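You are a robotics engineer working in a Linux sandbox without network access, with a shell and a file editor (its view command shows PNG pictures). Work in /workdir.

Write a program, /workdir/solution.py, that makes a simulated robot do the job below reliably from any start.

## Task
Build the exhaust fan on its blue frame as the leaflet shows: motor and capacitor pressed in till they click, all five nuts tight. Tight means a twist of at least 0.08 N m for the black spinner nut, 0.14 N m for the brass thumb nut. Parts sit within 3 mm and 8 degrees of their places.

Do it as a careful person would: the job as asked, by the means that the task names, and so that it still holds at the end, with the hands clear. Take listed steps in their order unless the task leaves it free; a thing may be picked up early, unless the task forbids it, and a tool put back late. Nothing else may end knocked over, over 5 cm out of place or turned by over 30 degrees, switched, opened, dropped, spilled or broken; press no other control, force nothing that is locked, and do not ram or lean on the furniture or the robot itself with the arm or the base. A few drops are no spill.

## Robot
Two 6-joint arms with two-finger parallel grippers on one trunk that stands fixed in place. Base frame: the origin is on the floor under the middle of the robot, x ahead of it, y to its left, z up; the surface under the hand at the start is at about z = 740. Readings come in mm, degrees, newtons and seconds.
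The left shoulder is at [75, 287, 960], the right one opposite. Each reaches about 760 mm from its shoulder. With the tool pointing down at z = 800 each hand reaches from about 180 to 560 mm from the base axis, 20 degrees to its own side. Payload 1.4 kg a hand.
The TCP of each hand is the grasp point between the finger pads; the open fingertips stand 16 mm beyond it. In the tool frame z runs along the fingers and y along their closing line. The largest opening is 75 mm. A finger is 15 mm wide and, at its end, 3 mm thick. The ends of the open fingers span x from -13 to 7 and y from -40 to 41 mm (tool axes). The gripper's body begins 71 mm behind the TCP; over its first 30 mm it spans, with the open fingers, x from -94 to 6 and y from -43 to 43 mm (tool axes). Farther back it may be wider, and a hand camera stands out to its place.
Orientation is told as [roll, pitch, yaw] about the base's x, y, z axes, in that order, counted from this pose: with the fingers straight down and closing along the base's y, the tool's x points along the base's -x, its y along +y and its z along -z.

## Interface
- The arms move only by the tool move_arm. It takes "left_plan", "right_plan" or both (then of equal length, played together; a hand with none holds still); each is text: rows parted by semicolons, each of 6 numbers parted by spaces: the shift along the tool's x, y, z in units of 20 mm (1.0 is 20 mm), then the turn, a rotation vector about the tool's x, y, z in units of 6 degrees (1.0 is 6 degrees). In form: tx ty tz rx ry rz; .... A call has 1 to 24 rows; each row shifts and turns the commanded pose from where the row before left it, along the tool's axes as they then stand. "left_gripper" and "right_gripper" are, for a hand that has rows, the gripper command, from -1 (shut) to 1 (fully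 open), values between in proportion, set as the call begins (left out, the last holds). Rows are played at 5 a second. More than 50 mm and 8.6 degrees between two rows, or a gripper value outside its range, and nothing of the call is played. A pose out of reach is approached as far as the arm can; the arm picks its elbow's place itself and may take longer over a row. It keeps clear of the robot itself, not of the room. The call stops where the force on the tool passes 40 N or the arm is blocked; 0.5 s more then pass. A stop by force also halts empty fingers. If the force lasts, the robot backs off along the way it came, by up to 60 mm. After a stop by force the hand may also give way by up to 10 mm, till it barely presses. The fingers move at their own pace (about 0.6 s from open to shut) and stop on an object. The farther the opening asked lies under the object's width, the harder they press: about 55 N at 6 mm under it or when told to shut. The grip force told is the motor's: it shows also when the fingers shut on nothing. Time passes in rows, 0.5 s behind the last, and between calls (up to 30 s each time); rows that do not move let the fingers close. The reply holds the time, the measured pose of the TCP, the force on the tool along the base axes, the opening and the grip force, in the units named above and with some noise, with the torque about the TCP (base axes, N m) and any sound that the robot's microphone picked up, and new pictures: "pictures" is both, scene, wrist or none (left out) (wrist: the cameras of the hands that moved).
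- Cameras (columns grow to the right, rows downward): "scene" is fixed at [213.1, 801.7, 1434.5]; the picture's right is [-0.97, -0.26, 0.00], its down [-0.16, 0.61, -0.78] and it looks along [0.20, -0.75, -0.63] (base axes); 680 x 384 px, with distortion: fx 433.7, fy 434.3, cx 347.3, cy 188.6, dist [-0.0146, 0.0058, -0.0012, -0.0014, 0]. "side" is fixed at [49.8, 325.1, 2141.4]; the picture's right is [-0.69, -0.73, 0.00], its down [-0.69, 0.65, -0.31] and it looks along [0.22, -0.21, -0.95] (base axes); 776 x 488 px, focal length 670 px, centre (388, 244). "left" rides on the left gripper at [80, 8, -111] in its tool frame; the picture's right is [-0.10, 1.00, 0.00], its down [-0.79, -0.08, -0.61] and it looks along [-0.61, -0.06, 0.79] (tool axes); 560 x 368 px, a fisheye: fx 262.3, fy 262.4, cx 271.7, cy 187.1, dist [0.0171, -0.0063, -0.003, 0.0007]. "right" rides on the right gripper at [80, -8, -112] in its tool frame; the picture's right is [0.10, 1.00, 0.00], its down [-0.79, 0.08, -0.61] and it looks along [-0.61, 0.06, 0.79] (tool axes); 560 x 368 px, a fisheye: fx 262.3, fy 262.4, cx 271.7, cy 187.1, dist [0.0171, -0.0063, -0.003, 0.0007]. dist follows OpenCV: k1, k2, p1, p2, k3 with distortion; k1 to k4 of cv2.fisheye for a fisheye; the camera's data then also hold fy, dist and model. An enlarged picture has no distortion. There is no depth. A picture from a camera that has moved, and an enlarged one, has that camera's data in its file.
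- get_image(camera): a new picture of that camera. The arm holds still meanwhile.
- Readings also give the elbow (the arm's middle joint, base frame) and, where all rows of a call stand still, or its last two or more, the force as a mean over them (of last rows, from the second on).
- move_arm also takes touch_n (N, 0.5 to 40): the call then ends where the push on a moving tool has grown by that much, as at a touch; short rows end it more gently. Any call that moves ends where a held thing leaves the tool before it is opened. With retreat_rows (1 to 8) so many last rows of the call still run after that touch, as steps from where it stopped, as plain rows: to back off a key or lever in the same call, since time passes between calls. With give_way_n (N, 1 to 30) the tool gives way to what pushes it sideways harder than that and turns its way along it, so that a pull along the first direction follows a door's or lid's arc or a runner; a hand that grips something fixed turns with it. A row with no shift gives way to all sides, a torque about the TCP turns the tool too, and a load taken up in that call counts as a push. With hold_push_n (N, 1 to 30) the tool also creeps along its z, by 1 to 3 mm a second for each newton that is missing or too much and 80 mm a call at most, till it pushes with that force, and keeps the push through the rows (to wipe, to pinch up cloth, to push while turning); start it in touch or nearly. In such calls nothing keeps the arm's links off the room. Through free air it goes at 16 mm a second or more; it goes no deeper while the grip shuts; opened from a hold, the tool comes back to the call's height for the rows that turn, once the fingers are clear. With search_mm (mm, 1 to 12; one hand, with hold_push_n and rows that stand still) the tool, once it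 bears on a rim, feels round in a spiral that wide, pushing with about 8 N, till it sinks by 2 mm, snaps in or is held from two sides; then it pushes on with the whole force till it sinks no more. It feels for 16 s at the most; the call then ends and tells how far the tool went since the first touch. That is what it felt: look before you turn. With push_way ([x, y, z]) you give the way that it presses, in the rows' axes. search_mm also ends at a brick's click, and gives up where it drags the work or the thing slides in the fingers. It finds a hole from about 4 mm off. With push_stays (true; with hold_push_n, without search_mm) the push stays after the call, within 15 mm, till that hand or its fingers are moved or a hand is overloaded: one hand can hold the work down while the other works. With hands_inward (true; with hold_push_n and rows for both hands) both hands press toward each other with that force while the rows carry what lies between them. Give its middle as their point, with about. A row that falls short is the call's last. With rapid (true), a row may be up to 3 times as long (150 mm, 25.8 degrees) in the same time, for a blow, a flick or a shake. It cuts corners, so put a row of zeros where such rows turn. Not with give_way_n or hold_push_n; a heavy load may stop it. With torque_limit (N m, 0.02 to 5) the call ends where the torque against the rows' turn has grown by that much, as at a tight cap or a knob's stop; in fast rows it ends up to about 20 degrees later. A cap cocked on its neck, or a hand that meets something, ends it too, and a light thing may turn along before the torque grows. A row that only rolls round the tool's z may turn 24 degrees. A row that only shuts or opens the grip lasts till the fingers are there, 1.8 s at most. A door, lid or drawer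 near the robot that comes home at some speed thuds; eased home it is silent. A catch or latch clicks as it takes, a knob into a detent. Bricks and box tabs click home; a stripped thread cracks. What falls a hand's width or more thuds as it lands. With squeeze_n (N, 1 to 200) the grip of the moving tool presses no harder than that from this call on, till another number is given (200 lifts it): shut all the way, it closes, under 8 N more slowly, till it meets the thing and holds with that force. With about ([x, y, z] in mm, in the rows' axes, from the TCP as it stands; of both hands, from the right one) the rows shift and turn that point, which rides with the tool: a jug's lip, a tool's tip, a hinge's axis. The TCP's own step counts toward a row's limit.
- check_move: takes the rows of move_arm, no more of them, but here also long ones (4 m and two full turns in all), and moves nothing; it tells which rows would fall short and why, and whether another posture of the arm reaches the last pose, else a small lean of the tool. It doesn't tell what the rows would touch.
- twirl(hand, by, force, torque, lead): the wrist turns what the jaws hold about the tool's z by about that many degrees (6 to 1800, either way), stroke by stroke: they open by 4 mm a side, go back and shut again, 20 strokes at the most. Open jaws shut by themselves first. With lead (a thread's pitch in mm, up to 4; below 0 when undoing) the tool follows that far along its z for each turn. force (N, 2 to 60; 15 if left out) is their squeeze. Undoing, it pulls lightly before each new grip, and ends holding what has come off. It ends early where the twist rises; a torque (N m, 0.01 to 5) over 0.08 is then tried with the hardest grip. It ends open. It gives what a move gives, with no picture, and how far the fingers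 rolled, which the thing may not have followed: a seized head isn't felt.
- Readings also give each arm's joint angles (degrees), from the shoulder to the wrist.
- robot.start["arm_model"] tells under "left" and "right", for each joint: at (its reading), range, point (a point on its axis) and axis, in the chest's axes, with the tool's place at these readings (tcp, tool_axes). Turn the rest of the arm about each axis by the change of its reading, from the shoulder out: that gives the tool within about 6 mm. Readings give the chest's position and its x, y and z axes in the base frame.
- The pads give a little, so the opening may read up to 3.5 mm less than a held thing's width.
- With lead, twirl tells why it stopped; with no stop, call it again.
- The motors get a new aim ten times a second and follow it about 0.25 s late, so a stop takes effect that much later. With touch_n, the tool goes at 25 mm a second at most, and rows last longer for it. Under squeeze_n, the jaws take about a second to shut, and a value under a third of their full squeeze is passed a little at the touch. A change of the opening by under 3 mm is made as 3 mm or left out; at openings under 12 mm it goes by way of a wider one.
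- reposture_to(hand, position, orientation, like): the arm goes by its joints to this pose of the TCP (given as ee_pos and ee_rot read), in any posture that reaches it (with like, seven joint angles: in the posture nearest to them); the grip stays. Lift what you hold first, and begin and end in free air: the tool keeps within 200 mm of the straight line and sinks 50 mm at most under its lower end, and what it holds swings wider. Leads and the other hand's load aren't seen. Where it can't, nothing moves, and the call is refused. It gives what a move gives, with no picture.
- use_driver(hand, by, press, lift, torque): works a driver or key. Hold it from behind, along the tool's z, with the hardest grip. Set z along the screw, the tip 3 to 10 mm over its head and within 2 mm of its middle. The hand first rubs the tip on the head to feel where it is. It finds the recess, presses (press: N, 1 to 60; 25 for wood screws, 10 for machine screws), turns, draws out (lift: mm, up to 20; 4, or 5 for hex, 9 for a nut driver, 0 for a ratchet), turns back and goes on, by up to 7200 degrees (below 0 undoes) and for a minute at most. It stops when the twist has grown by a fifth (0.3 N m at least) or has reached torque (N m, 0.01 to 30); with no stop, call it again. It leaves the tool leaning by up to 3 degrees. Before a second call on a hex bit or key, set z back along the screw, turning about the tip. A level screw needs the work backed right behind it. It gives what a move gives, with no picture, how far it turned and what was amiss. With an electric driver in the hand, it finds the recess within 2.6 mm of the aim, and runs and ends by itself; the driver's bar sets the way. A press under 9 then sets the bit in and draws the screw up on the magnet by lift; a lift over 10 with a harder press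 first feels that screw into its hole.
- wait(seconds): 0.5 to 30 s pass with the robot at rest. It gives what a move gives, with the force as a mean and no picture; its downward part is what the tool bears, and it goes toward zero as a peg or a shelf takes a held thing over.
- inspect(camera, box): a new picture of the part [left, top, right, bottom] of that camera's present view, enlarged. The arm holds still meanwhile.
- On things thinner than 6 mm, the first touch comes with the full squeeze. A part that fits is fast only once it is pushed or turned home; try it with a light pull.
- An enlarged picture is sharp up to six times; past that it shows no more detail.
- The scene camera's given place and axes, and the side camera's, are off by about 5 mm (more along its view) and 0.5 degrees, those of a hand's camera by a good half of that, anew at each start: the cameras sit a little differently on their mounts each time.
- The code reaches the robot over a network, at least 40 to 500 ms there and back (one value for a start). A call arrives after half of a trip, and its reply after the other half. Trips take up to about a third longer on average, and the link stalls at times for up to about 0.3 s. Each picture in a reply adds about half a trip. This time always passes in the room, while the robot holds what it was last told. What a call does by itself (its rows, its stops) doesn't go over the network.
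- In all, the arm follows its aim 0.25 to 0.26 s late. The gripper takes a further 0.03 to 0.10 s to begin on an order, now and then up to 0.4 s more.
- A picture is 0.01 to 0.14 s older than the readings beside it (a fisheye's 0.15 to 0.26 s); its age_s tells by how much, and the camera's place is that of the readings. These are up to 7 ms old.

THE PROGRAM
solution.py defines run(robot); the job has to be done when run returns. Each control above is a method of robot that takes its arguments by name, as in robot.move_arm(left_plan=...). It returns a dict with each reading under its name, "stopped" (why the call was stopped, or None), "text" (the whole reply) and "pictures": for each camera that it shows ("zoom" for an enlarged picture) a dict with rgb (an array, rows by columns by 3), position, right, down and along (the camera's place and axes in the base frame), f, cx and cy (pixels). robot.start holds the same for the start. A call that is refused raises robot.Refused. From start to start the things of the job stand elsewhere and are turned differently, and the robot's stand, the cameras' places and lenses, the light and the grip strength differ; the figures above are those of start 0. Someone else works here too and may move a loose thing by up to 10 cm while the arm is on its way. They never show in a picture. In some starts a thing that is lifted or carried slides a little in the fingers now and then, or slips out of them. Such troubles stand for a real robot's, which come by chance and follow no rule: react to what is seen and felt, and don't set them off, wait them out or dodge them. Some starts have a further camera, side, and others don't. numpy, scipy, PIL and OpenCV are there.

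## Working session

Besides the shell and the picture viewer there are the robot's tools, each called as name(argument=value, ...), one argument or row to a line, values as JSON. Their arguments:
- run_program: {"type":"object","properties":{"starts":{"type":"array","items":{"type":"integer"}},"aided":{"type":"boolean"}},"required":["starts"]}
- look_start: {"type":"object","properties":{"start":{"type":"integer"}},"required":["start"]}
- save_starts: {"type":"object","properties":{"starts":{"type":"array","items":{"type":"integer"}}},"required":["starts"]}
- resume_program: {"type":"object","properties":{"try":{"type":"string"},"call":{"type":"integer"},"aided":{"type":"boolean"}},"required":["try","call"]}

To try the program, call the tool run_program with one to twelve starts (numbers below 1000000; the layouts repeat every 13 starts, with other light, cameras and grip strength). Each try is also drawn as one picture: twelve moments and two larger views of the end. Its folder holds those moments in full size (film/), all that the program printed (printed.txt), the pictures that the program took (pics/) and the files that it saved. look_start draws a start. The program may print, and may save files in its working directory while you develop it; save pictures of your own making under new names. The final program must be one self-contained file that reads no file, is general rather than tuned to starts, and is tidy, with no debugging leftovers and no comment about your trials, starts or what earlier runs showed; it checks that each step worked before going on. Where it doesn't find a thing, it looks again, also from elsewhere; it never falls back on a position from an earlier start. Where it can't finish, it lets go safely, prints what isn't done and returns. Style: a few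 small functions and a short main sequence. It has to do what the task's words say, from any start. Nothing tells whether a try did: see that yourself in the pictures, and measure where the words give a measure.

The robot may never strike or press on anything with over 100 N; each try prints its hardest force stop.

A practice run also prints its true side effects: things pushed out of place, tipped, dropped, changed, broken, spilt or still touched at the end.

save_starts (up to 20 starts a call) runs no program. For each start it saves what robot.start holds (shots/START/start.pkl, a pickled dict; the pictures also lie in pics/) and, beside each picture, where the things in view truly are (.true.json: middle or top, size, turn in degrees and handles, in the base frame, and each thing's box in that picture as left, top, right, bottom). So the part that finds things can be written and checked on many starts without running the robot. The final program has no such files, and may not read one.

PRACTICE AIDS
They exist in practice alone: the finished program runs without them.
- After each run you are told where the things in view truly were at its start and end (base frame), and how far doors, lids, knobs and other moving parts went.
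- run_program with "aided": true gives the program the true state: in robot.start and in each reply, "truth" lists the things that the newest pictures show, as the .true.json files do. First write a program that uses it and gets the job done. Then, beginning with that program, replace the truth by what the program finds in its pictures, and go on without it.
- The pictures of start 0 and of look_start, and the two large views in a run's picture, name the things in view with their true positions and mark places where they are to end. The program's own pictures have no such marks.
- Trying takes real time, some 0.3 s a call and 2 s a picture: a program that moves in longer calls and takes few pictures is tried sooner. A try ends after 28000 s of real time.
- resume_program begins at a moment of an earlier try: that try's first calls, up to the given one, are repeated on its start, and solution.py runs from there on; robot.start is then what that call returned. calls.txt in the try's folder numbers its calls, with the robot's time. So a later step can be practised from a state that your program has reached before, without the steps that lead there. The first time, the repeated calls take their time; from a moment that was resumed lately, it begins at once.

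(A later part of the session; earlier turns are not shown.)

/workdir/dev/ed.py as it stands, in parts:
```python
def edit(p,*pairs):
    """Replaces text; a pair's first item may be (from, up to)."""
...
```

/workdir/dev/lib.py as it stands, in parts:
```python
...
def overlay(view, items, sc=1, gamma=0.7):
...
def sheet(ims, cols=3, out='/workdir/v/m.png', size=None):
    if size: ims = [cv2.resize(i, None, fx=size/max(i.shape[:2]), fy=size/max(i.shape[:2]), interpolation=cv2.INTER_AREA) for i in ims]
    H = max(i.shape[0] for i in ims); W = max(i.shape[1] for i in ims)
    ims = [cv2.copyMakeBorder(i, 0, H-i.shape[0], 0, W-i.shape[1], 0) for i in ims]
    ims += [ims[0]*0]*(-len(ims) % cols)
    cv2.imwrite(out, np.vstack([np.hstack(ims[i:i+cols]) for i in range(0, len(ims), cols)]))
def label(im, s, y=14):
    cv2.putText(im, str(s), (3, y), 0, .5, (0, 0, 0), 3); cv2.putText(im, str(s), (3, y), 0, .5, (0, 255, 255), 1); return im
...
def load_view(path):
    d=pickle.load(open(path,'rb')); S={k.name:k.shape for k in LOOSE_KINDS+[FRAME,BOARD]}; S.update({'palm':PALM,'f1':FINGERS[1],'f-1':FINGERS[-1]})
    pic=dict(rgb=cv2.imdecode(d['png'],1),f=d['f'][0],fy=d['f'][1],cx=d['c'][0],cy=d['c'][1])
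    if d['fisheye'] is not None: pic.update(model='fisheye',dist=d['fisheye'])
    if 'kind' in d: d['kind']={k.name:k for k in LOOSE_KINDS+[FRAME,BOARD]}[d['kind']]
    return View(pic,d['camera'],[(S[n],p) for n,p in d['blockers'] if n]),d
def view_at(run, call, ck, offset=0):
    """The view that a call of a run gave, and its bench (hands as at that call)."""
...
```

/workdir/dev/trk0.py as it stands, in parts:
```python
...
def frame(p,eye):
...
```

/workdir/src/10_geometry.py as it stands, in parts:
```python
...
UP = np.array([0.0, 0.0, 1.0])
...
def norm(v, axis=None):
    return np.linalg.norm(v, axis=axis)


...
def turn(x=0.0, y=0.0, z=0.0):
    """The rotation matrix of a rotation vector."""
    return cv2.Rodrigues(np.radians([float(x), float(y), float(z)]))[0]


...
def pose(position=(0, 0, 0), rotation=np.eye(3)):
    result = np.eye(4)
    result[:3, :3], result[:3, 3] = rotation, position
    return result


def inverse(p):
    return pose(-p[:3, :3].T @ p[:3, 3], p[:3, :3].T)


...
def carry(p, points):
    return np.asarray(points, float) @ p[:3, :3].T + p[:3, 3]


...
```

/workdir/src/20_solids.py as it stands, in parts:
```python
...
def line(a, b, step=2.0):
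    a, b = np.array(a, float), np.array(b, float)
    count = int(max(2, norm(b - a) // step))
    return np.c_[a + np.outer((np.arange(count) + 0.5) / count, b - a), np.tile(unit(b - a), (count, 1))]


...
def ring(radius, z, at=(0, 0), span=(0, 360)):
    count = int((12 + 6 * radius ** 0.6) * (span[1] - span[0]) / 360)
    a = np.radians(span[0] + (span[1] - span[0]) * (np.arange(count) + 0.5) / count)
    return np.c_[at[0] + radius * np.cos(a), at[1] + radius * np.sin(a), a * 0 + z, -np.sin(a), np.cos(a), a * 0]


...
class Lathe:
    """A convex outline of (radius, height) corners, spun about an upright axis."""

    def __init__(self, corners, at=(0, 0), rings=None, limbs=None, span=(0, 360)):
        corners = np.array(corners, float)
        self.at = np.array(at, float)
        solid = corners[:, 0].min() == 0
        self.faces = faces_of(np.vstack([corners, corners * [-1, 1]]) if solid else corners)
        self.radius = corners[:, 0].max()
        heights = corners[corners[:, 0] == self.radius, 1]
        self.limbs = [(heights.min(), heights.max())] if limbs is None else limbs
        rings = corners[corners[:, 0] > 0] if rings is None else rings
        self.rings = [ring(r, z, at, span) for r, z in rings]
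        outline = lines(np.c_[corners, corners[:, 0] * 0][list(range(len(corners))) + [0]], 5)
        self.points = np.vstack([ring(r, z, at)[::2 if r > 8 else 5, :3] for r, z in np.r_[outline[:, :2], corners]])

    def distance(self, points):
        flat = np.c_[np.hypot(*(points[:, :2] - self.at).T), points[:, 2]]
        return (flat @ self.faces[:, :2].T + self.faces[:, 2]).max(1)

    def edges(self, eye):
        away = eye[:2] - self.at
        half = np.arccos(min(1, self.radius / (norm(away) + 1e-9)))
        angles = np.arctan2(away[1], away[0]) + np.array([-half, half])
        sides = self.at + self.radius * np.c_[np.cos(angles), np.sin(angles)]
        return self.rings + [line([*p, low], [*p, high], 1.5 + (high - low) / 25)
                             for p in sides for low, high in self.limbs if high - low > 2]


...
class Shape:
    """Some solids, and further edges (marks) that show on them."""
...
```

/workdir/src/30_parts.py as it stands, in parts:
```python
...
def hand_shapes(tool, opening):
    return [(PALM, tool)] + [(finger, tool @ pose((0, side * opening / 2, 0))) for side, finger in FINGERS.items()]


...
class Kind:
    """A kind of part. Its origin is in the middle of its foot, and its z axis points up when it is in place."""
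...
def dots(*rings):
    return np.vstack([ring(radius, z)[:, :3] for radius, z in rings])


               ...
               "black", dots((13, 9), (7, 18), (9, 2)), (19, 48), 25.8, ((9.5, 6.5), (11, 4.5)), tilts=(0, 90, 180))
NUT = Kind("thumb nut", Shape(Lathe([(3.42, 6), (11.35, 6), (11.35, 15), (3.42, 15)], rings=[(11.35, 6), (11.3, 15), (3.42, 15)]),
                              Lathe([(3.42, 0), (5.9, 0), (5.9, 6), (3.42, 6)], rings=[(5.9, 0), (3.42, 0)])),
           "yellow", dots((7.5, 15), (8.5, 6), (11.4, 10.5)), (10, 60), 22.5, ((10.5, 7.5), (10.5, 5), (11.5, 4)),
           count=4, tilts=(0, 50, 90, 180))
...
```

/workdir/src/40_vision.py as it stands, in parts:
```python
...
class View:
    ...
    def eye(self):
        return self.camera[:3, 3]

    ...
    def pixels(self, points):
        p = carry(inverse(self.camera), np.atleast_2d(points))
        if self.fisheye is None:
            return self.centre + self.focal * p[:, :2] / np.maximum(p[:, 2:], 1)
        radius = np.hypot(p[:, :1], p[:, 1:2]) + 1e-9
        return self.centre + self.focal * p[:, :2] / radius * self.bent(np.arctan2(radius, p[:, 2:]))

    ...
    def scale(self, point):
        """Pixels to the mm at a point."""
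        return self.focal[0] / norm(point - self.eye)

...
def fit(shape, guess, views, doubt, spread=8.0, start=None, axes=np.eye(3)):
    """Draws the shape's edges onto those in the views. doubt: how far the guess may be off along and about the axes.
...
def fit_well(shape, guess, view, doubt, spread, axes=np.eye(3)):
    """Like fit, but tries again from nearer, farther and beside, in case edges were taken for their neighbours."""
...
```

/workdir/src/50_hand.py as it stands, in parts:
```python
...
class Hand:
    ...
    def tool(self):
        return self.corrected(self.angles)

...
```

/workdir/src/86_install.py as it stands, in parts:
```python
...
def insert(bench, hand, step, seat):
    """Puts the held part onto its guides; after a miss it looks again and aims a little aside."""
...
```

View /workdir/v/m.png

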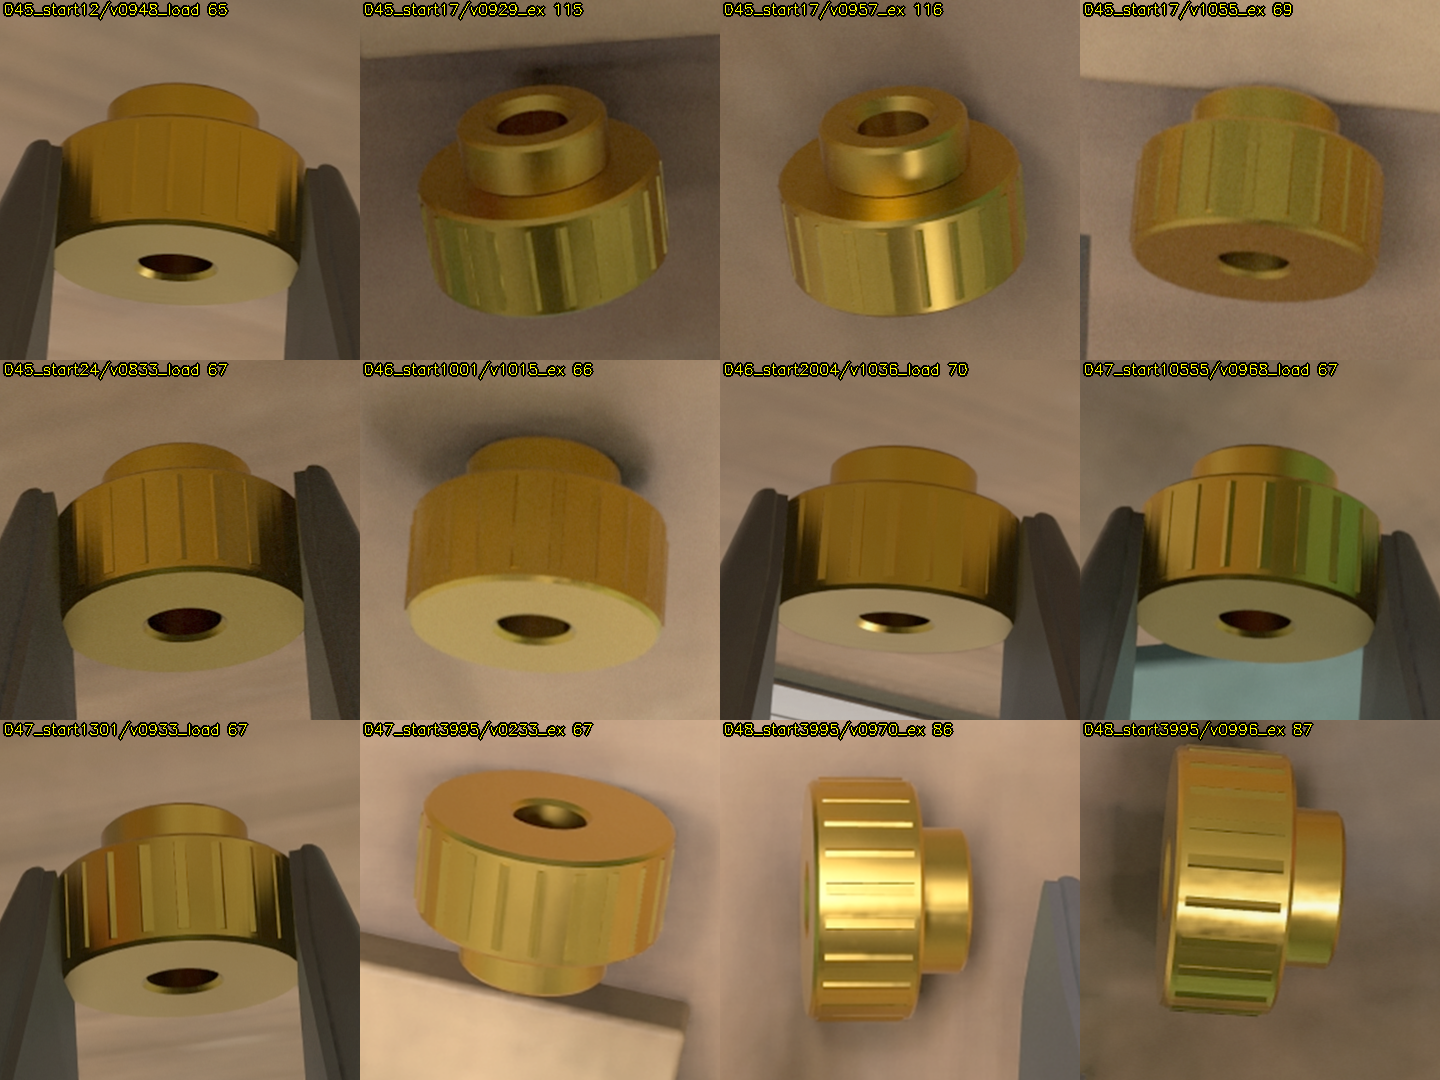

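```bash
cd /workdir && cat > dev/t40.py <<'E'
exec(open('/workdir/dev/lib.py').read())
D=pickle.load(open('v/nutviews.pkl','rb'))
side=[d for d in D if d[3]>55 and d[4]<230]; top=[d for d in D if d[3]<=55 and d[4]<230]
sel=side[::max(1,len(side)//36)]+top[::max(1,len(top)//14)]
V=[[load_view(f)[0],P,el,f] for f,P,q,el,dist in sel]
for v in V:
    if 'load' in v[3]: d=pickle.load(open(v[3],'rb')); v[0].blockers=hand_shapes(d['tool'],d['opening'])
print(len(V))
def make(p):
    return Shape(Lathe([(p['ri'],p['n']),(p['r'],p['n']),(p['r'],15-p['c']),(p['rt'],15),(p['ri'],15)],rings=[(p['rb'],p['n']),(p['rt'],15-p['c']*.5),(p['ri'],15)]),
                 Lathe([(p['ri'],0),(p['r0'],0),(p['rn'],p['cn']),(p['rn'],p['n']),(p['ri'],p['n'])],rings=[(p['r0'],0),(p['ri'],0)]))
def score(S,keep=False,well=False):
    out=[]
    for v in V:
        P,q=(fit_well(S,v[1],v[0],[10,10,10,8,8,8],7) if well else fit(S,v[1],[v[0]],[10,10,10,8,8,8],3.5))
        if keep: v[1]=P
        out.append(q)
    return np.array(out)
print('old',score(NUT.shape,well=True).mean())
p=dict(ri=3.42,n=5,r=11.35,c=.3,rt=11.2,rb=11.2,r0=6.6,rn=6.9,cn=.4)
for k in range(2): best=score(make(p),True,True).mean(); print('start',best)
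best=score(make(p),True).mean()
for step in (.25,.15,.1):
    for k in p:
        if k=='r': continue
        for s in (step,-step):
            while True:
                q=dict(p); q[k]=round(q[k]+s,2)
                if q['c']<=0 or q['cn']<=0 or q['r0']>q['rn'] or q['rt']>q['r'] or q['rb']>q['r']: break
                m=score(make(q)).mean()
                if m>best+.001: best,p=m,q
                else: break
    r=score(make(p),True,True); best=score(make(p),True).mean(); print(step,p,best,flush=True)
S=make(p); r=score(S); print(np.c_[[v[2] for v in V],r].T)
o=np.argsort(r); ims=[]
for i in list(o[:6])+list(o[6::8])[:6]:
    v,P,el,f=V[i]; u=v.pixels(carry(P,[7*UP]))[0]; rr=int(17*v.scale(P[:3,3])); im=overlay(v,[(S,P)],1)
    im=cv2.getRectSubPix(im,(2*rr,2*rr),tuple(map(float,u))); ims.append(label(cv2.resize(im,(360,360),interpolation=cv2.INTER_CUBIC),'%s %.2f'%(f[5:-4],r[i])))
sheet(ims,4)
E
time python3 dev/t40.py
```

```text
74
old 0.5641663404735359
start 0.6366889992275754
start 0.6388350419096045
0.25 {'ri': 3.42, 'n': 5, 'r': 11.35, 'c': 0.3, 'rt': 11.2, 'rb': 11.2, 'r0': 6.6, 'rn': 6.9, 'cn': 0.15} 0.6361919142104484
0.15 {'ri': 3.42, 'n': 5, 'r': 11.35, 'c': 0.3, 'rt': 11.05, 'rb': 11.05, 'r0': 6.6, 'rn': 6.9, 'cn': 0.3} 0.6521247746171178
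0.1 {'ri': 3.52, 'n': 5, 'r': 11.35, 'c': 0.3, 'rt': 11.05, 'rb': 11.05, 'r0': 6.6, 'rn': 6.9, 'cn': 0.3} 0.662437897276234
[[ 57.35  62.94  63.26  65.07  67.81  73.49 114.73 119.67 121.93 115.85  85.08  83.97  69.03  72.87  80.91  56.43  66.73  57.14  65.02  73.3   62.43  61.12  66.32  61.53  61.19  65.53  57.72  65.12
   70.13  59.71  62.    65.24  73.51  62.65  61.07  66.67  57.48  57.46  62.51  67.53  71.35  61.22  66.7   56.36  57.52  61.54  66.4   62.07  66.52  66.86  62.14  64.62  61.7   76.89  65.39  63.03
   85.81  87.22  84.47  87.28  84.36  82.98  66.03  73.73  93.   116.42 120.64 123.42 116.09  26.63  54.71  29.04  29.66  30.67]
 [  0.64   0.71   0.75   0.64   0.64   0.59   0.6    0.61   0.66   0.61   0.75   0.74   0.63   0.66   0.8    0.59   0.69   0.63   0.71   0.73   0.64   0.66   0.58   0.72   0.73   0.66   0.59   0.64
    0.6    0.65   0.71   0.68   0.74   0.66   0.63   0.67   0.51   0.69   0.71   0.65   0.53   0.69   0.6    0.67   0.77   0.69   0.72   0.69   0.6    0.64   0.64   0.68   0.68   0.75   0.65   0.7
    0.68   0.74   0.82   0.74   0.72   0.76   0.67   0.67   0.59   0.57   0.55   0.64   0.55   0.66   0.63   0.54   0.66   0.64]]
real	1m34.539s
user	1m32.517s
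sys	0m0.509s
```

View /workdir/v/m.png

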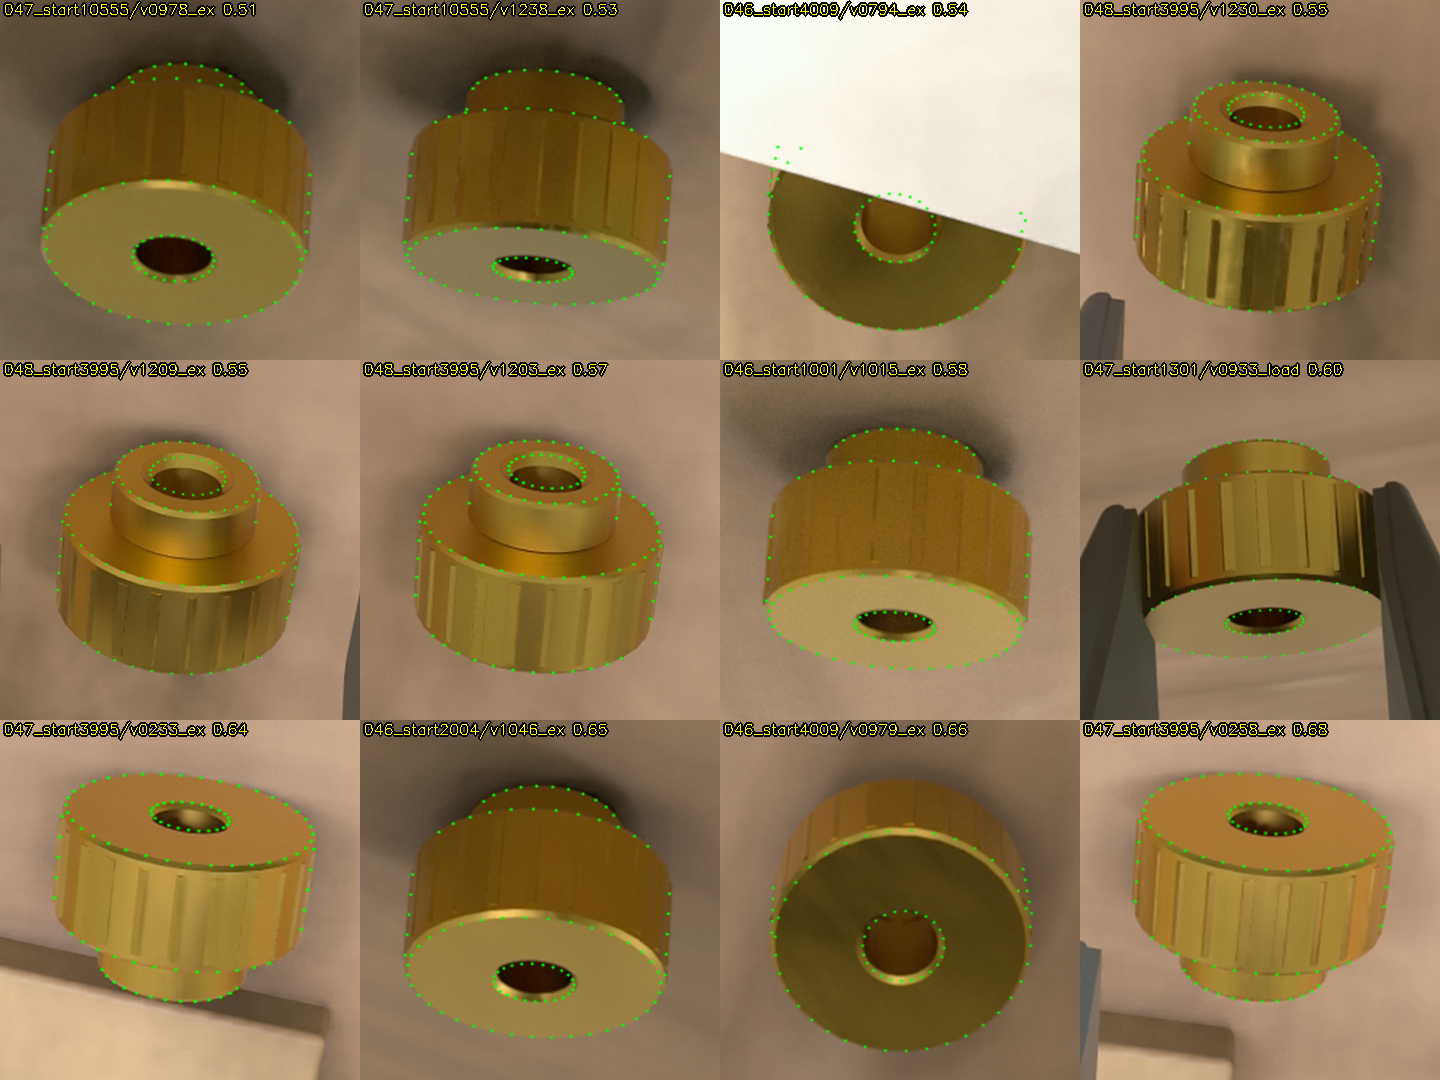

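```bash
cd /workdir && python3 - <<'E'
import json,glob
f=sorted(glob.glob('shots/*/pics/*.true.json'))[0]
for t in json.load(open(f)) if isinstance(json.load(open(f)),list) else json.load(open(f))['things']:
    if 'nut' in t['name']: print({k:v for k,v in t.items() if k!='box'})
E
cat dev/t30.py; grep -n -A12 "JOB 17" runs/047_start1301/dev.txt | cut -c1-200 | head -5; awk '/JOB 17/,/JOB 18/' runs/047_start1301/dev.txt | grep -v sweep | cut -c1-190
```

```text
{'name': 'black spinner nut', 'centre': [346.0, -288.0, 749.0], 'size': [26.0, 26.0, 18.0], 'yaw': -7.0, 'tilt': 0, 'foot_top_z': [740.0, 758.0]}
{'name': 'brass thumb nut', 'centre': [238.0, -323.0, 747.0], 'size': [22.0, 22.0, 15.0], 'yaw': 77.0, 'tilt': 0, 'foot_top_z': [740.0, 755.0]}
{'name': 'brass thumb nut', 'centre': [490.0, -210.0, 747.0], 'size': [22.0, 22.0, 15.0], 'yaw': 107.0, 'tilt': 0, 'foot_top_z': [740.0, 755.0]}
{'name': 'brass thumb nut', 'centre': [286.0, -319.0, 747.0], 'size': [22.0, 22.0, 15.0], 'yaw': -39.0, 'tilt': 0, 'foot_top_z': [740.0, 755.0]}
{'name': 'brass thumb nut', 'centre': [213.0, -138.0, 747.0], 'size': [22.0, 22.0, 15.0], 'yaw': -171.0, 'tilt': 0, 'foot_top_z': [740.0, 755.0]}
import re,glob,collections
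import numpy as np
S=collections.defaultdict(list)
for f in sorted(glob.glob('runs/04[1-9]_start*/dev.txt')):
    kind=None
    for l in open(f):
        v=lambda key:np.array(re.search(key+r' \[([^\]]*)\]',l).group(1).split(),float)
        if 'RAN IN' in l: kind=re.search('RAN IN (.*) entry',l).group(1); e=float(re.search(r'entry ([\d.]+)',l).group(1)); a=v('rel'); Fa=v('F')
        elif 'LOWER' in l and 'rel' in l: S[kind].append((f[5:-8],'LOWER in' in l,a[2]-e,np.hypot(*a[:2]),Fa[2],np.hypot(*v('rel')[:2]),v('rel')[2],np.hypot(*(v('rel')-a)[:2])))
        elif 'PRESSED False' in l: print(f,l[:120])
for k,v in S.items():
    a=np.array([x[2:] for x in v if x[1]]); m=np.array([x[2:] for x in v if not x[1]])
    print(k,'in',len(a),'miss',len(m))
    print('   in: depth after run-in',np.percentile(a[:,0],[0,50,90,100]).round(1),'aside after lower',np.percentile(a[:,3],[50,90,100]).round(1),'slid',np.percentile(a[:,5],[50,90,100]).round(1))
    if len(m): print('   miss: depth',np.sort(m[:,0]).round(1)[:12],'end z',m[np.argsort(m[:,0]),4].round(1)[:12])
531:1586.0 #912 JOB 17 thumb nut
532-1586.0 #912 PLAN thumb nut left via [481.4 -103.4 740.0|t0.2 b165 y-0.0] -> [400.0 240.0 740.0|t0.0 b0 y0.0] w 22.5 lean 35 -> 35 j [-47.  64.  60.  27.  21. -33.] [ -9.  22. 144. -20.   0.  -0.]
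533-1606.4 #920   examine thumb nut mark 0.65 [477.3 -107.0 743.4|t0.4 b111 y-0.2] moved [-4.  -3.6  3.4 -0.4  0.1 -0.2]
534-1610.1 #924   examine thumb nut mark 0.57 [474.5 -107.1 743.3|t0.8 b130 y0.2] moved [-2.8 -0.1  3.3 -0.2 -0.4  0.4]
535-1613.6 #927   sink 3 left [ 0.06  0.05 -0.67 -0.01 -0.02 -0.2 ]
1586.0 #912 JOB 17 thumb nut
1586.0 #912 PLAN thumb nut left via [481.4 -103.4 740.0|t0.2 b165 y-0.0] -> [400.0 240.0 740.0|t0.0 b0 y0.0] w 22.5 lean 35 -> 35 j [-47.  64.  60.  27.  21. -33.] [ -9.  22. 144. -20.   0. 
1606.4 #920   examine thumb nut mark 0.65 [477.3 -107.0 743.4|t0.4 b111 y-0.2] moved [-4.  -3.6  3.4 -0.4  0.1 -0.2]
1610.1 #924   examine thumb nut mark 0.57 [474.5 -107.1 743.3|t0.8 b130 y0.2] moved [-2.8 -0.1  3.3 -0.2 -0.4  0.4]
1613.6 #927   sink 3 left [ 0.06  0.05 -0.67 -0.01 -0.02 -0.2 ]
1617.6 #930   picked thumb nut width 21.4 force [ 7.  -8.2 -3.8] held [ 6.36  0.   20.48] nominal [ 6.02  0.   19.9 ]
1624.1 #933   load share 0.52 held [ 6.72  0.51 19.78] [-2.95 34.39 -9.51] width 21.4
1630.2 #937   sink 4 left [-0.18 -0.05 -0.61 -0.08  0.32 -0.1 ]
1638.2 #943   examine thumb nut mark 0.61 [406.2 238.2 740.1|t0.6 b146 y-0.1] moved [ 6.2 -1.8  0.1 -0.3 -0.5 -0.1]
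1638.2 #943   SET DOWN thumb nut [406.2 238.2 740.1|t0.6 b146 y-0.1] off [ 6.2 -1.8  0.1 -0.3 -0.5 -0.1]
1638.2 #943 PLAN thumb nut left final [406.2 238.2 740.1|t0.6 b146 y-0.1] -> [381.9 136.6 828.3|t0.5 b-11 y-90.3] w 22.5 lean 1 -> 0 j [-11.  41. 101.  37.   0.  18.] [-33.  26. 103.  52.   
1645.7 #947   examine thumb nut mark 0.70 [405.9 239.6 740.6|t0.2 b166 y0.0] moved [-0.3  1.4  0.6  0.3  0.3  0.1]
1649.5 #951   examine thumb nut mark 0.66 [405.5 239.0 740.6|t0.2 b-61 y0.1] moved [-0.4 -0.6  0.6  0.2  0.3  0.1]
1654.6 #956   sink 5 left [-0.75  0.07 -0.56  0.12  0.14  0.16]
1658.5 #959   picked thumb nut width 21.8 force [ 0.8  0.1 -4.4] held [ 0.75  0.   19.86] nominal [ 0.   0.  19.3]
1664.4 #963   load share 0.69 held [ 0.65  0.21 19.9 ] [  0.11   0.18 -30.16] width 21.8
1664.4 #963   frame share 0.92 moved [ 1.9 -0.2 -1.2 -0.2 -0.1 -0.6] [316.7 70.9 740.5|t0.4 b9 y-0.9] []
1667.4 #964   rehearse off [-1.  -0.2 -0.8 -0.3  0.  -0.8] trail [-0.18  0.02  0.01 -0.5  -0.16 -0.13]
1669.3 #965   rehearse off [ 0.2 -1.5 -0.4 -0.2  0.1 -0.2] trail [-0.11 -0.18  0.24 -0.52  0.09 -0.23]
1670.5 #968   load share 0.73 held [ 0.59  0.2  20.  ] [  0.11   0.18 -30.16] width 21.8
1670.5 #968   frame share 0.99 moved [ 0.3 -0.7 -0.3 -0.2  0.1  0.1] [317.0 70.3 740.2|t0.5 b32 y-0.8] []
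1674.8 #969   RAN IN thumb nut entry 13.1 rel [ 0.6 -0.6  7.7] [-0.   0.1 -0.2] F [ 3.8 -2.5  6.5] strain [ 0.6 -1.6 -1.3] w 21.8
1674.8 #969   LOWER in rel [ 0.6 -0.6  7.7] [-0.   0.1 -0.2] F [ 3.8 -2.5  6.5] strain [ 0.6 -1.6 -1.3] w 21.8 
1786.5 #993 STOPPED move_arm stopped in row 7 (left hand): the torque grew by the amount asked; the commanded pose is now the measured one
1797.4 #1001   frame share 0.99 moved [-1.3  1.8 -0.1  0.3 -0.1  0.6] [315.7 72.1 740.1|t0.3 b-3 y-0.2] []
1797.4 #1001   SEAT thumb nut True
1797.4 #1001 DONE thumb nut []
1797.4 #1001 CHECKPOINT j18
1797.4 #1001 JOB 18 thumb nut
```

```bash
cd /workdir && cat > dev/t41.py <<'E'
exec(open('/workdir/dev/lib.py').read())
import re
def make(r,rt,rn,ri):
    return Shape(Lathe([(ri,5),(r,5),(r,15),(ri,15)],rings=[(rt,5),(rt,14.85),(ri,15)]),
                 Lathe([(ri,0),(rn,0),(rn,5),(ri,5)],rings=[(rn-.3,0),(ri,0)]))
M=dict(old=NUT.shape,a=make(11.35,11.05,6.9,3.5),b=make(11.2,11.0,6.9,3.5))
R={k:[] for k in M}; rel=[]
for run in ['047_start1301','047_start2746','047_start6807','047_start9357','046_start1001','046_start2004','046_start5003','046_start6013']:
    L=open('runs/%s/dev.txt'%run).read().split('\n'); ck=sorted(_g.glob('runs/%s/ck_*_j16.pkl'%run))[0].split('/')[-1]
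    for i,l in enumerate(L):
        if 'RAN IN thumb' in l and 'load share' in L[i-2]:
            call=int(re.search(r'#(\d+)',L[i-2])[1]); m=re.search(r'held \[(.*?)\] \[(.*?)\]',L[i-2])
            held=pose(np.array(m[1].split(),float),turn(*np.array(m[2].split(),float)))@np.diag([-1,1,-1,1])
            v,b,h=view_at(run,call,ck); v.blockers=hand_shapes(h.tool,h.opening); out={}
            for k,S in M.items():
                P,q=fit_well(S,h.tool@held,v,[2,1,2,1.5,3,1.5],14,h.tool[:3,:3]); H=inverse(h.tool)@P
                R[k].append(np.r_[H[:3,3],np.degrees(np.arcsin(H[0,2])),q])
            r=np.array(re.search(r'rel \[(.*?)\]',l)[1].split(),float); rel.append(np.r_[(h.tool[:3,:3].T@b.frame.place[:3,:3]@r)[:2],r[2]])
for k in M: a=np.array(R[k]); print(k,len(a),'mean',a.mean(0),'std',a.std(0),'diff std',(a-np.array(R['old'])).std(0))
rel=np.array(rel); print(rel.T)
E
time python3 dev/t41.py; python3 dev/t30.py
```

```text
old 33 mean [ 0.18  0.1  19.48 -0.15  0.71] std [0.72 0.14 1.5  0.34 0.04] diff std [0. 0. 0. 0. 0.]
a 33 mean [ 0.46  0.07 18.71 -0.65  0.59] std [0.88 0.17 1.47 1.47 0.03] diff std [0.41 0.09 0.35 1.31 0.05]
b 33 mean [ 0.85  0.08 18.19 -0.9   0.62] std [0.75 0.19 1.46 1.2  0.04] diff std [0.37 0.08 0.31 1.12 0.05]
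[[ 2.11 -0.3   0.61 -0.34 -0.21 -1.91  0.76 -0.39 -0.66  1.98  0.25 -1.06  1.28  0.58  0.12 -0.03 -1.45 -1.66 -0.16  0.96  0.06  0.84  0.65  1.51 -1.11 -0.4  -0.63 -0.95 -0.3  -1.14  1.02 -0.95
  -1.28]
 [-0.54  0.77 -0.39 -0.36  0.85 -0.75 -0.   -1.29 -1.01  0.11 -0.67  1.01 -2.96 -0.03 -0.43  0.75  0.67  0.79 -0.67 -0.74  0.37  0.4  -1.13  1.26  1.36 -0.1   0.12 -0.5   0.48 -0.12 -0.12 -1.52
  -1.48]
 [ 7.3   7.7   7.1   7.    9.5   7.1   7.7   8.4   6.8   6.9   7.    6.7   6.8   8.1   7.2   6.6   6.7   7.9   8.9   7.9   8.6   6.8   7.6   6.3   6.6   8.3   7.3   8.    6.9   6.6  13.9   7.8
   7.3 ]]
runs/042_start11/dev.txt 1449.0 #742   PRESSED False rel [24.  -3.  -1.9] [-1.9 -6.7  2.6] F [ -9.6 -13.2  32.2] strain [ -2.1 -17.7 -24.3] w 18.
runs/046_start3010/dev.txt  726.4 #404   PRESSED False rel [-0.3 17.6 -6.9] [ 3.6  0.5 -0.3] F [-5.1  1.8 34.6] strain [ 15.9  -0.1 -19.4] w 7.4

motor in 32 miss 26
   in: depth after run-in [-8.3 -5.8 -4.4 -3.2] aside after lower [0.9 2.1 9. ] slid [0.5 1.  9.3]
   miss: depth [-3.2 -3.1 -3.  -2.9 -2.9 -2.7 -2.7 -2.7 -2.6 -2.6 -2.6 -2.5] end z [12.3 12.4 12.5 12.6 12.6 12.8 12.8 12.8 12.9 12.9 12.9 13. ]
capacitor in 30 miss 33
   in: depth after run-in [-6.8 -4.7 -4.2 -3.3] aside after lower [ 1.2  2.2 12.3] slid [ 0.5  0.8 10.8]
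   miss: depth [-3.9 -3.9 -3.8 -3.7 -3.7 -3.6 -3.6 -3.6 -3.5 -3.5 -3.5 -3.4] end z [ 9.6  9.6  9.7  7.   9.8  9.9  9.9  9.9 10.  10.   7.  10.1]
collar in 29 miss 0
   in: depth after run-in [-8.  -6.  -4.7 -3.2] aside after lower [0.9 2.1 3.9] slid [0.9 1.9 2.2]
rotor in 29 miss 0
   in: depth after run-in [-8.4 -6.1 -5.  -3.7] aside after lower [1.3 2.3 3.5] slid [0.9 1.6 1.9]
spinner nut in 29 miss 6
   in: depth after run-in [-5.9 -5.2 -4.8 -4.2] aside after lower [0.9 1.8 2.2] slid [0. 0. 0.]
   miss: depth [-2.3 -1.8 -1.7 -1.7 -1.3 -1. ] end z [ 8.7  9.2  9.3  9.3  9.7 10. ]
spacer in 116 miss 7
   in: depth after run-in [-9.2 -6.1 -4.3 -3.4] aside after lower [1.2 2.3 3.4] slid [0.8 1.6 2.8]
   miss: depth [-3.  -2.1 -2.  -1.9 -1.5  0.   0.1] end z [92.1 93.  93.1 93.2 93.6 95.1 95.2]
duct in 29 miss 1
   in: depth after run-in [-7.5 -5.9 -5.1 -4.2] aside after lower [1.1 2.2 3. ] slid [0.3 1.  1.4]
   miss: depth [-5.3] end z [6.]
guard in 29 miss 0
   in: depth after run-in [-8.3 -6.4 -5.2 -3.6] aside after lower [0.9 1.7 3.5] slid [0.5 1.  1.2]
thumb nut in 109 miss 53
   in: depth after run-in [-62.4  -5.9  -4.7  -3.6] aside after lower [  0.9   1.9 425.9] slid [0. 0. 0.]
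   miss: depth [-2.5 -0.6  0.1  0.3  0.3  0.4  0.5  0.6  0.7  0.7  0.7  0.8] end z [10.6 12.5 13.2 13.4 13.4 13.5 13.6 13.7 13.8 13.8 13.8 13.9]
real	0m15.860s
user	0m14.065s
sys	0m0.405s
```

```bash
cd /workdir && cat > dev/t42.py <<'E'
exec(open('/workdir/dev/lib.py').read())
import re
D=pickle.load(open('v/nutviews.pkl','rb'))
side=[d for d in D if d[3]>55 and d[4]<230]
V=[[load_view(f)[0],P,el,f] for f,P,q,el,dist in side[::2]]
for v in V:
    if 'load' in v[3]: d=pickle.load(open(v[3],'rb')); v[0].blockers=hand_shapes(d['tool'],d['opening'])
W=[]
for run in ['047_start1301','047_start2746','047_start6807','047_start9357','046_start1001','046_start2004','046_start5003','046_start6013']:
    L=open('runs/%s/dev.txt'%run).read().split('\n'); ck=sorted(_g.glob('runs/%s/ck_*_j16.pkl'%run))[0].split('/')[-1]
    for i,l in enumerate(L):
        if 'RAN IN thumb' in l and 'load share' in L[i-2]:
            call=int(re.search(r'#(\d+)',L[i-2])[1]); m=re.search(r'held \[(.*?)\] \[(.*?)\]',L[i-2])
            held=pose(np.array(m[1].split(),float),turn(*np.array(m[2].split(),float)))@np.diag([-1,1,-1,1])
            v,b,h=view_at(run,call,ck); v.blockers=hand_shapes(h.tool,h.opening); W.append((v,h.tool,held))
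def make(r,zb,rt,rn,r0,zn,ri=3.42):
    return Shape(Lathe([(ri,zb),(r,zb),(r,15),(ri,15)],rings=[(r,zb),(rt,15),(ri,15)]),
                 Lathe([(ri,0),(r0,0),(rn,zn),(rn,zb),(ri,zb)],rings=[(r0,0),(ri,0)] if zn<.35 else [(rn,zn),(ri,0)]))
M=dict(old=NUT.shape,c=make(11.35,6,11.3,7,6.7,.3),d=make(11.35,5.6,11.3,7,6.7,.3),e=make(11.3,5.6,11.15,7,6.7,.3),f=make(11.3,5.6,11.15,7,6.5,.5),g=make(11.2,5.5,11.05,7,6.7,.3),h=make(11.2,5.6,11.1,7,6.8,.2),i=make(11.1,5.5,11,7,6.7,.3))
ref=None
for k,S in M.items():
    s=np.array([fit_well(S,v[1],v[0],[10,10,10,8,8,8],7)[1] for v in V]); a=[]
    for v,tool,held in W:
        P,q=fit_well(S,tool@held,v,[2,1,2,1.5,3,1.5],14,tool[:3,:3]); H=inverse(tool)@P; a.append(np.r_[H[:3,3],np.degrees(np.arcsin(H[0,2])),q])
    a=np.array(a); ref=a if ref is None else ref
    print(k,'side',s.mean().round(3),np.percentile(s,10).round(2),'ins',a.mean(0),'tilt std',a[:,3].std().round(2),'diff',(a-ref).std(0),flush=True)
E
time python3 dev/t42.py
```

```text
old side 0.554 0.48 ins [ 0.18  0.1  19.48 -0.15  0.71] tilt std 0.34 diff [0. 0. 0. 0. 0.]
c side 0.548 0.47 ins [ 0.18  0.1  19.48 -0.15  0.71] tilt std 0.34 diff [0. 0. 0. 0. 0.]
d side 0.546 0.47 ins [-0.63  0.11 20.37  0.59  0.73] tilt std 0.33 diff [0.07 0.09 0.1  0.12 0.04]
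e side 0.539 0.49 ins [-0.09  0.1  19.52  0.39  0.67] tilt std 1.58 diff [0.46 0.06 0.36 1.46 0.05]
f side 0.59 0.53 ins [-0.09  0.1  19.52  0.39  0.67] tilt std 1.58 diff [0.46 0.06 0.36 1.46 0.05]
g side 0.534 0.48 ins [ 0.62  0.09 18.66 -0.63  0.65] tilt std 1.63 diff [0.49 0.07 0.39 1.52 0.05]
h side 0.531 0.48 ins [ 0.31  0.1  18.96  0.4   0.66] tilt std 1.49 diff [0.46 0.06 0.39 1.4  0.05]
i side 0.525 0.46 ins [ 0.98  0.08 18.14 -0.51  0.64] tilt std 1.65 diff [0.54 0.08 0.47 1.57 0.05]
real	1m10.688s
user	1m9.139s
sys	0m0.475s
```

```bash
cd /workdir && cat > dev/t43.py <<'E'
exec(open('/workdir/dev/lib.py').read())
D=pickle.load(open('v/nutviews.pkl','rb'))
side=[d for d in D if d[3]>55 and d[4]<230]
V=[[load_view(f)[0],P,el,f] for f,P,q,el,dist in side]
for v in V:
    if 'load' in v[3]: d=pickle.load(open(v[3],'rb')); v[0].blockers=hand_shapes(d['tool'],d['opening'])
A=Shape(Lathe([(3.5,5),(11.35,5),(11.35,15),(3.5,15)],rings=[(11.05,5),(11.05,14.85),(3.5,15)]),Lathe([(3.5,0),(6.9,0),(6.9,5),(3.5,5)],rings=[(6.6,0),(3.5,0)]))
for v in V:
    for k in range(2): v[1]=fit_well(A,v[1],v[0],[10,10,10,8,8,8],7)[0]
def make(p,r=11.35,zb=6,ri=3.42):
    return Shape(Lathe([(ri,zb),(r,zb),(r,15),(ri,15)],rings=[(r,zb),(11.3,15),(ri,15)]),
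                 Lathe([(ri,p['z']),(p['r0'],p['z']),(p['r0']+.01,zb),(ri,zb)],rings=[(p['r0'],p['z']),(ri,p['z'])],limbs=[(p['z'],5)]))
def score(S): return np.array([fit(S,v[1],[v[0]],[10,10,10,8,8,8],5)[1] for v in V])
print('old',score(NUT.shape).mean())
for r0 in (6.6,6.8,7,7.2):
    print(r0,[score(make(dict(z=z,r0=r0))).mean().round(3) for z in (0,.25,.5,.75,1)],flush=True)
E
time python3 dev/t43.py
```

```text
old 0.4762898769931517
6.6 [np.float64(0.461), np.float64(0.472), np.float64(0.494), np.float64(0.543), np.float64(0.471)]
6.8 [np.float64(0.467), np.float64(0.479), np.float64(0.481), np.float64(0.543), np.float64(0.516)]
7 [np.float64(0.484), np.float64(0.481), np.float64(0.476), np.float64(0.482), np.float64(0.515)]
7.2 [np.float64(0.473), np.float64(0.458), np.float64(0.458), np.float64(0.455), np.float64(0.472)]
real	0m34.045s
user	0m33.078s
sys	0m0.319s
```

```bash
cd /workdir && python3 - <<'E'
import sys; sys.path.insert(0,'/workdir/dev'); from ed import edit
edit('src/20_solids.py',
('''    """A convex outline of (radius, height) corners, spun about an upright axis."""

    def __init__(self, corners, at=(0, 0), rings=None, limbs=None, span=(0, 360)):''',
'''    """A convex outline of (radius, height) corners, spun about an upright axis. Its edges are rings and the limbs of its
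    side; where its corners are rounded, other rings show from the side than from above."""

    def __init__(self, corners, at=(0, 0), rings=None, limbs=None, span=(0, 360), side_rings=None):'''),
('''        self.rings = [ring(r, z, at, span) for r, z in rings]
''','''        self.rings, self.side_rings = ([ring(r, z, at, span) for r, z in which] for which in (rings, side_rings or rings))
'''),
('''        return self.rings + [line([*p, low], [*p, high], 1.5 + (high - low) / 25)
                             for p in sides for low, high in self.limbs if high - low > 2]''',
'''        limbs = [line([*p, low], [*p, high], 1.5 + (high - low) / 25) for p in sides for low, high in self.limbs if high - low > 2]
        return (self.rings if eye[2] > 0.8 * norm(away) else self.side_rings) + limbs'''))
edit('src/30_parts.py',
(('NUT = Kind("thumb nut"','           "yellow", dots((7.5, 15)'),
'''NUT = Kind("thumb nut", Shape(Lathe([(3.42, 5), (10.9, 5), (11.35, 6), (11.35, 15), (3.42, 15)],
                                    rings=[(11.35, 6), (11.3, 15), (3.42, 15)],
                                    side_rings=[(11.05, 5), (11.05, 14.85), (3.5, 15)]),
                              Lathe([(3.42, 0), (6.9, 0), (6.9, 5), (3.42, 5)], rings=[(6.6, 0), (3.5, 0)])),
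'''),
("(8.5, 6), (11.4, 10.5))","(9, 5), (11.4, 10.5))"))
E
grep -n -A6 '^NUT = ' src/30_parts.py
cat > dev/t44.py <<'E'
exec(open('/workdir/dev/t42.py').read().split('def make')[0])
OLD=Shape(Lathe([(3.42, 6), (11.35, 6), (11.35, 15), (3.42, 15)], rings=[(11.35, 6), (11.3, 15), (3.42, 15)]),Lathe([(3.42, 0), (5.9, 0), (5.9, 6), (3.42, 6)], rings=[(5.9, 0), (3.42, 0)]))
M=dict(old=OLD,new=NUT.shape)
exec('ref=None'+open('/workdir/dev/t42.py').read().split('ref=None')[1])
v,d=load_view('runs/048_start3995/v1152_load.pkl'); v.blockers=hand_shapes(d['tool'],d['opening']); ims=[]
for S in M.values():
    P,q=fit_well(S,d['tool']@pose([8.93,0,21.53],turn(y=45)@np.diag([-1,1,-1])@turn(z=0)),v,[2,1,2,1.5,3,1.5],14,d['tool'][:3,:3]); H=inverse(d['tool'])@P; print(q,H[:3,3],H[:3,2]); ims.append(overlay(v,[(S,P)]))
    P,q=fit_well(S,d['tool']@pose([8.93,0,21.53],turn(y=52)@np.diag([-1,1,-1])@turn(z=0)),v,[2,1,2,1.5,3,1.5],14,d['tool'][:3,:3]); H=inverse(d['tool'])@P; print(q,H[:3,3],H[:3,2]); ims.append(overlay(v,[(S,P)]))
sheet(ims,4,size=360)
E
python3 dev/t44.py
```

```text
158:NUT = Kind("thumb nut", Shape(Lathe([(3.42, 5), (10.9, 5), (11.35, 6), (11.35, 15), (3.42, 15)],
159-                                    rings=[(11.35, 6), (11.3, 15), (3.42, 15)],
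160-                                    side_rings=[(11.05, 5), (11.05, 14.85), (3.5, 15)]),
161-                              Lathe([(3.42, 0), (6.9, 0), (6.9, 5), (3.42, 5)], rings=[(6.6, 0), (3.5, 0)])),
162-           "yellow", dots((7.5, 15), (9, 5), (11.4, 10.5)), (10, 60), 22.5, ((10.5, 7.5), (10.5, 5), (11.5, 4)),
163-           count=4, tilts=(0, 50, 90, 180))
164-COLLAR = Kind("collar", Shape(Lathe([(4.38, 0.6), (5, 0), (8.88, 0), (8.88, 12), (5, 12), (4.38, 11.4)],
old side 0.554 0.48 ins [ 0.18  0.1  19.48 -0.15  0.71] tilt std 0.34 diff [0. 0. 0. 0. 0.]
new side 0.648 0.54 ins [ 0.18  0.1  19.48 -0.15  0.71] tilt std 0.34 diff [0. 0. 0. 0. 0.]
0.34790006279945374 [ 7.54 -0.16 22.08] [-0.73 -0.01 -0.68]
0.36464163661003113 [ 9.56 -0.04 21.82] [-0.8  -0.01 -0.6 ]
0.3696950376033783 [ 8.05 -0.25 20.55] [-0.73 -0.01 -0.68]
0.45945876836776733 [ 7.92 -0.75 21.61] [-0.79 -0.01 -0.61]
```

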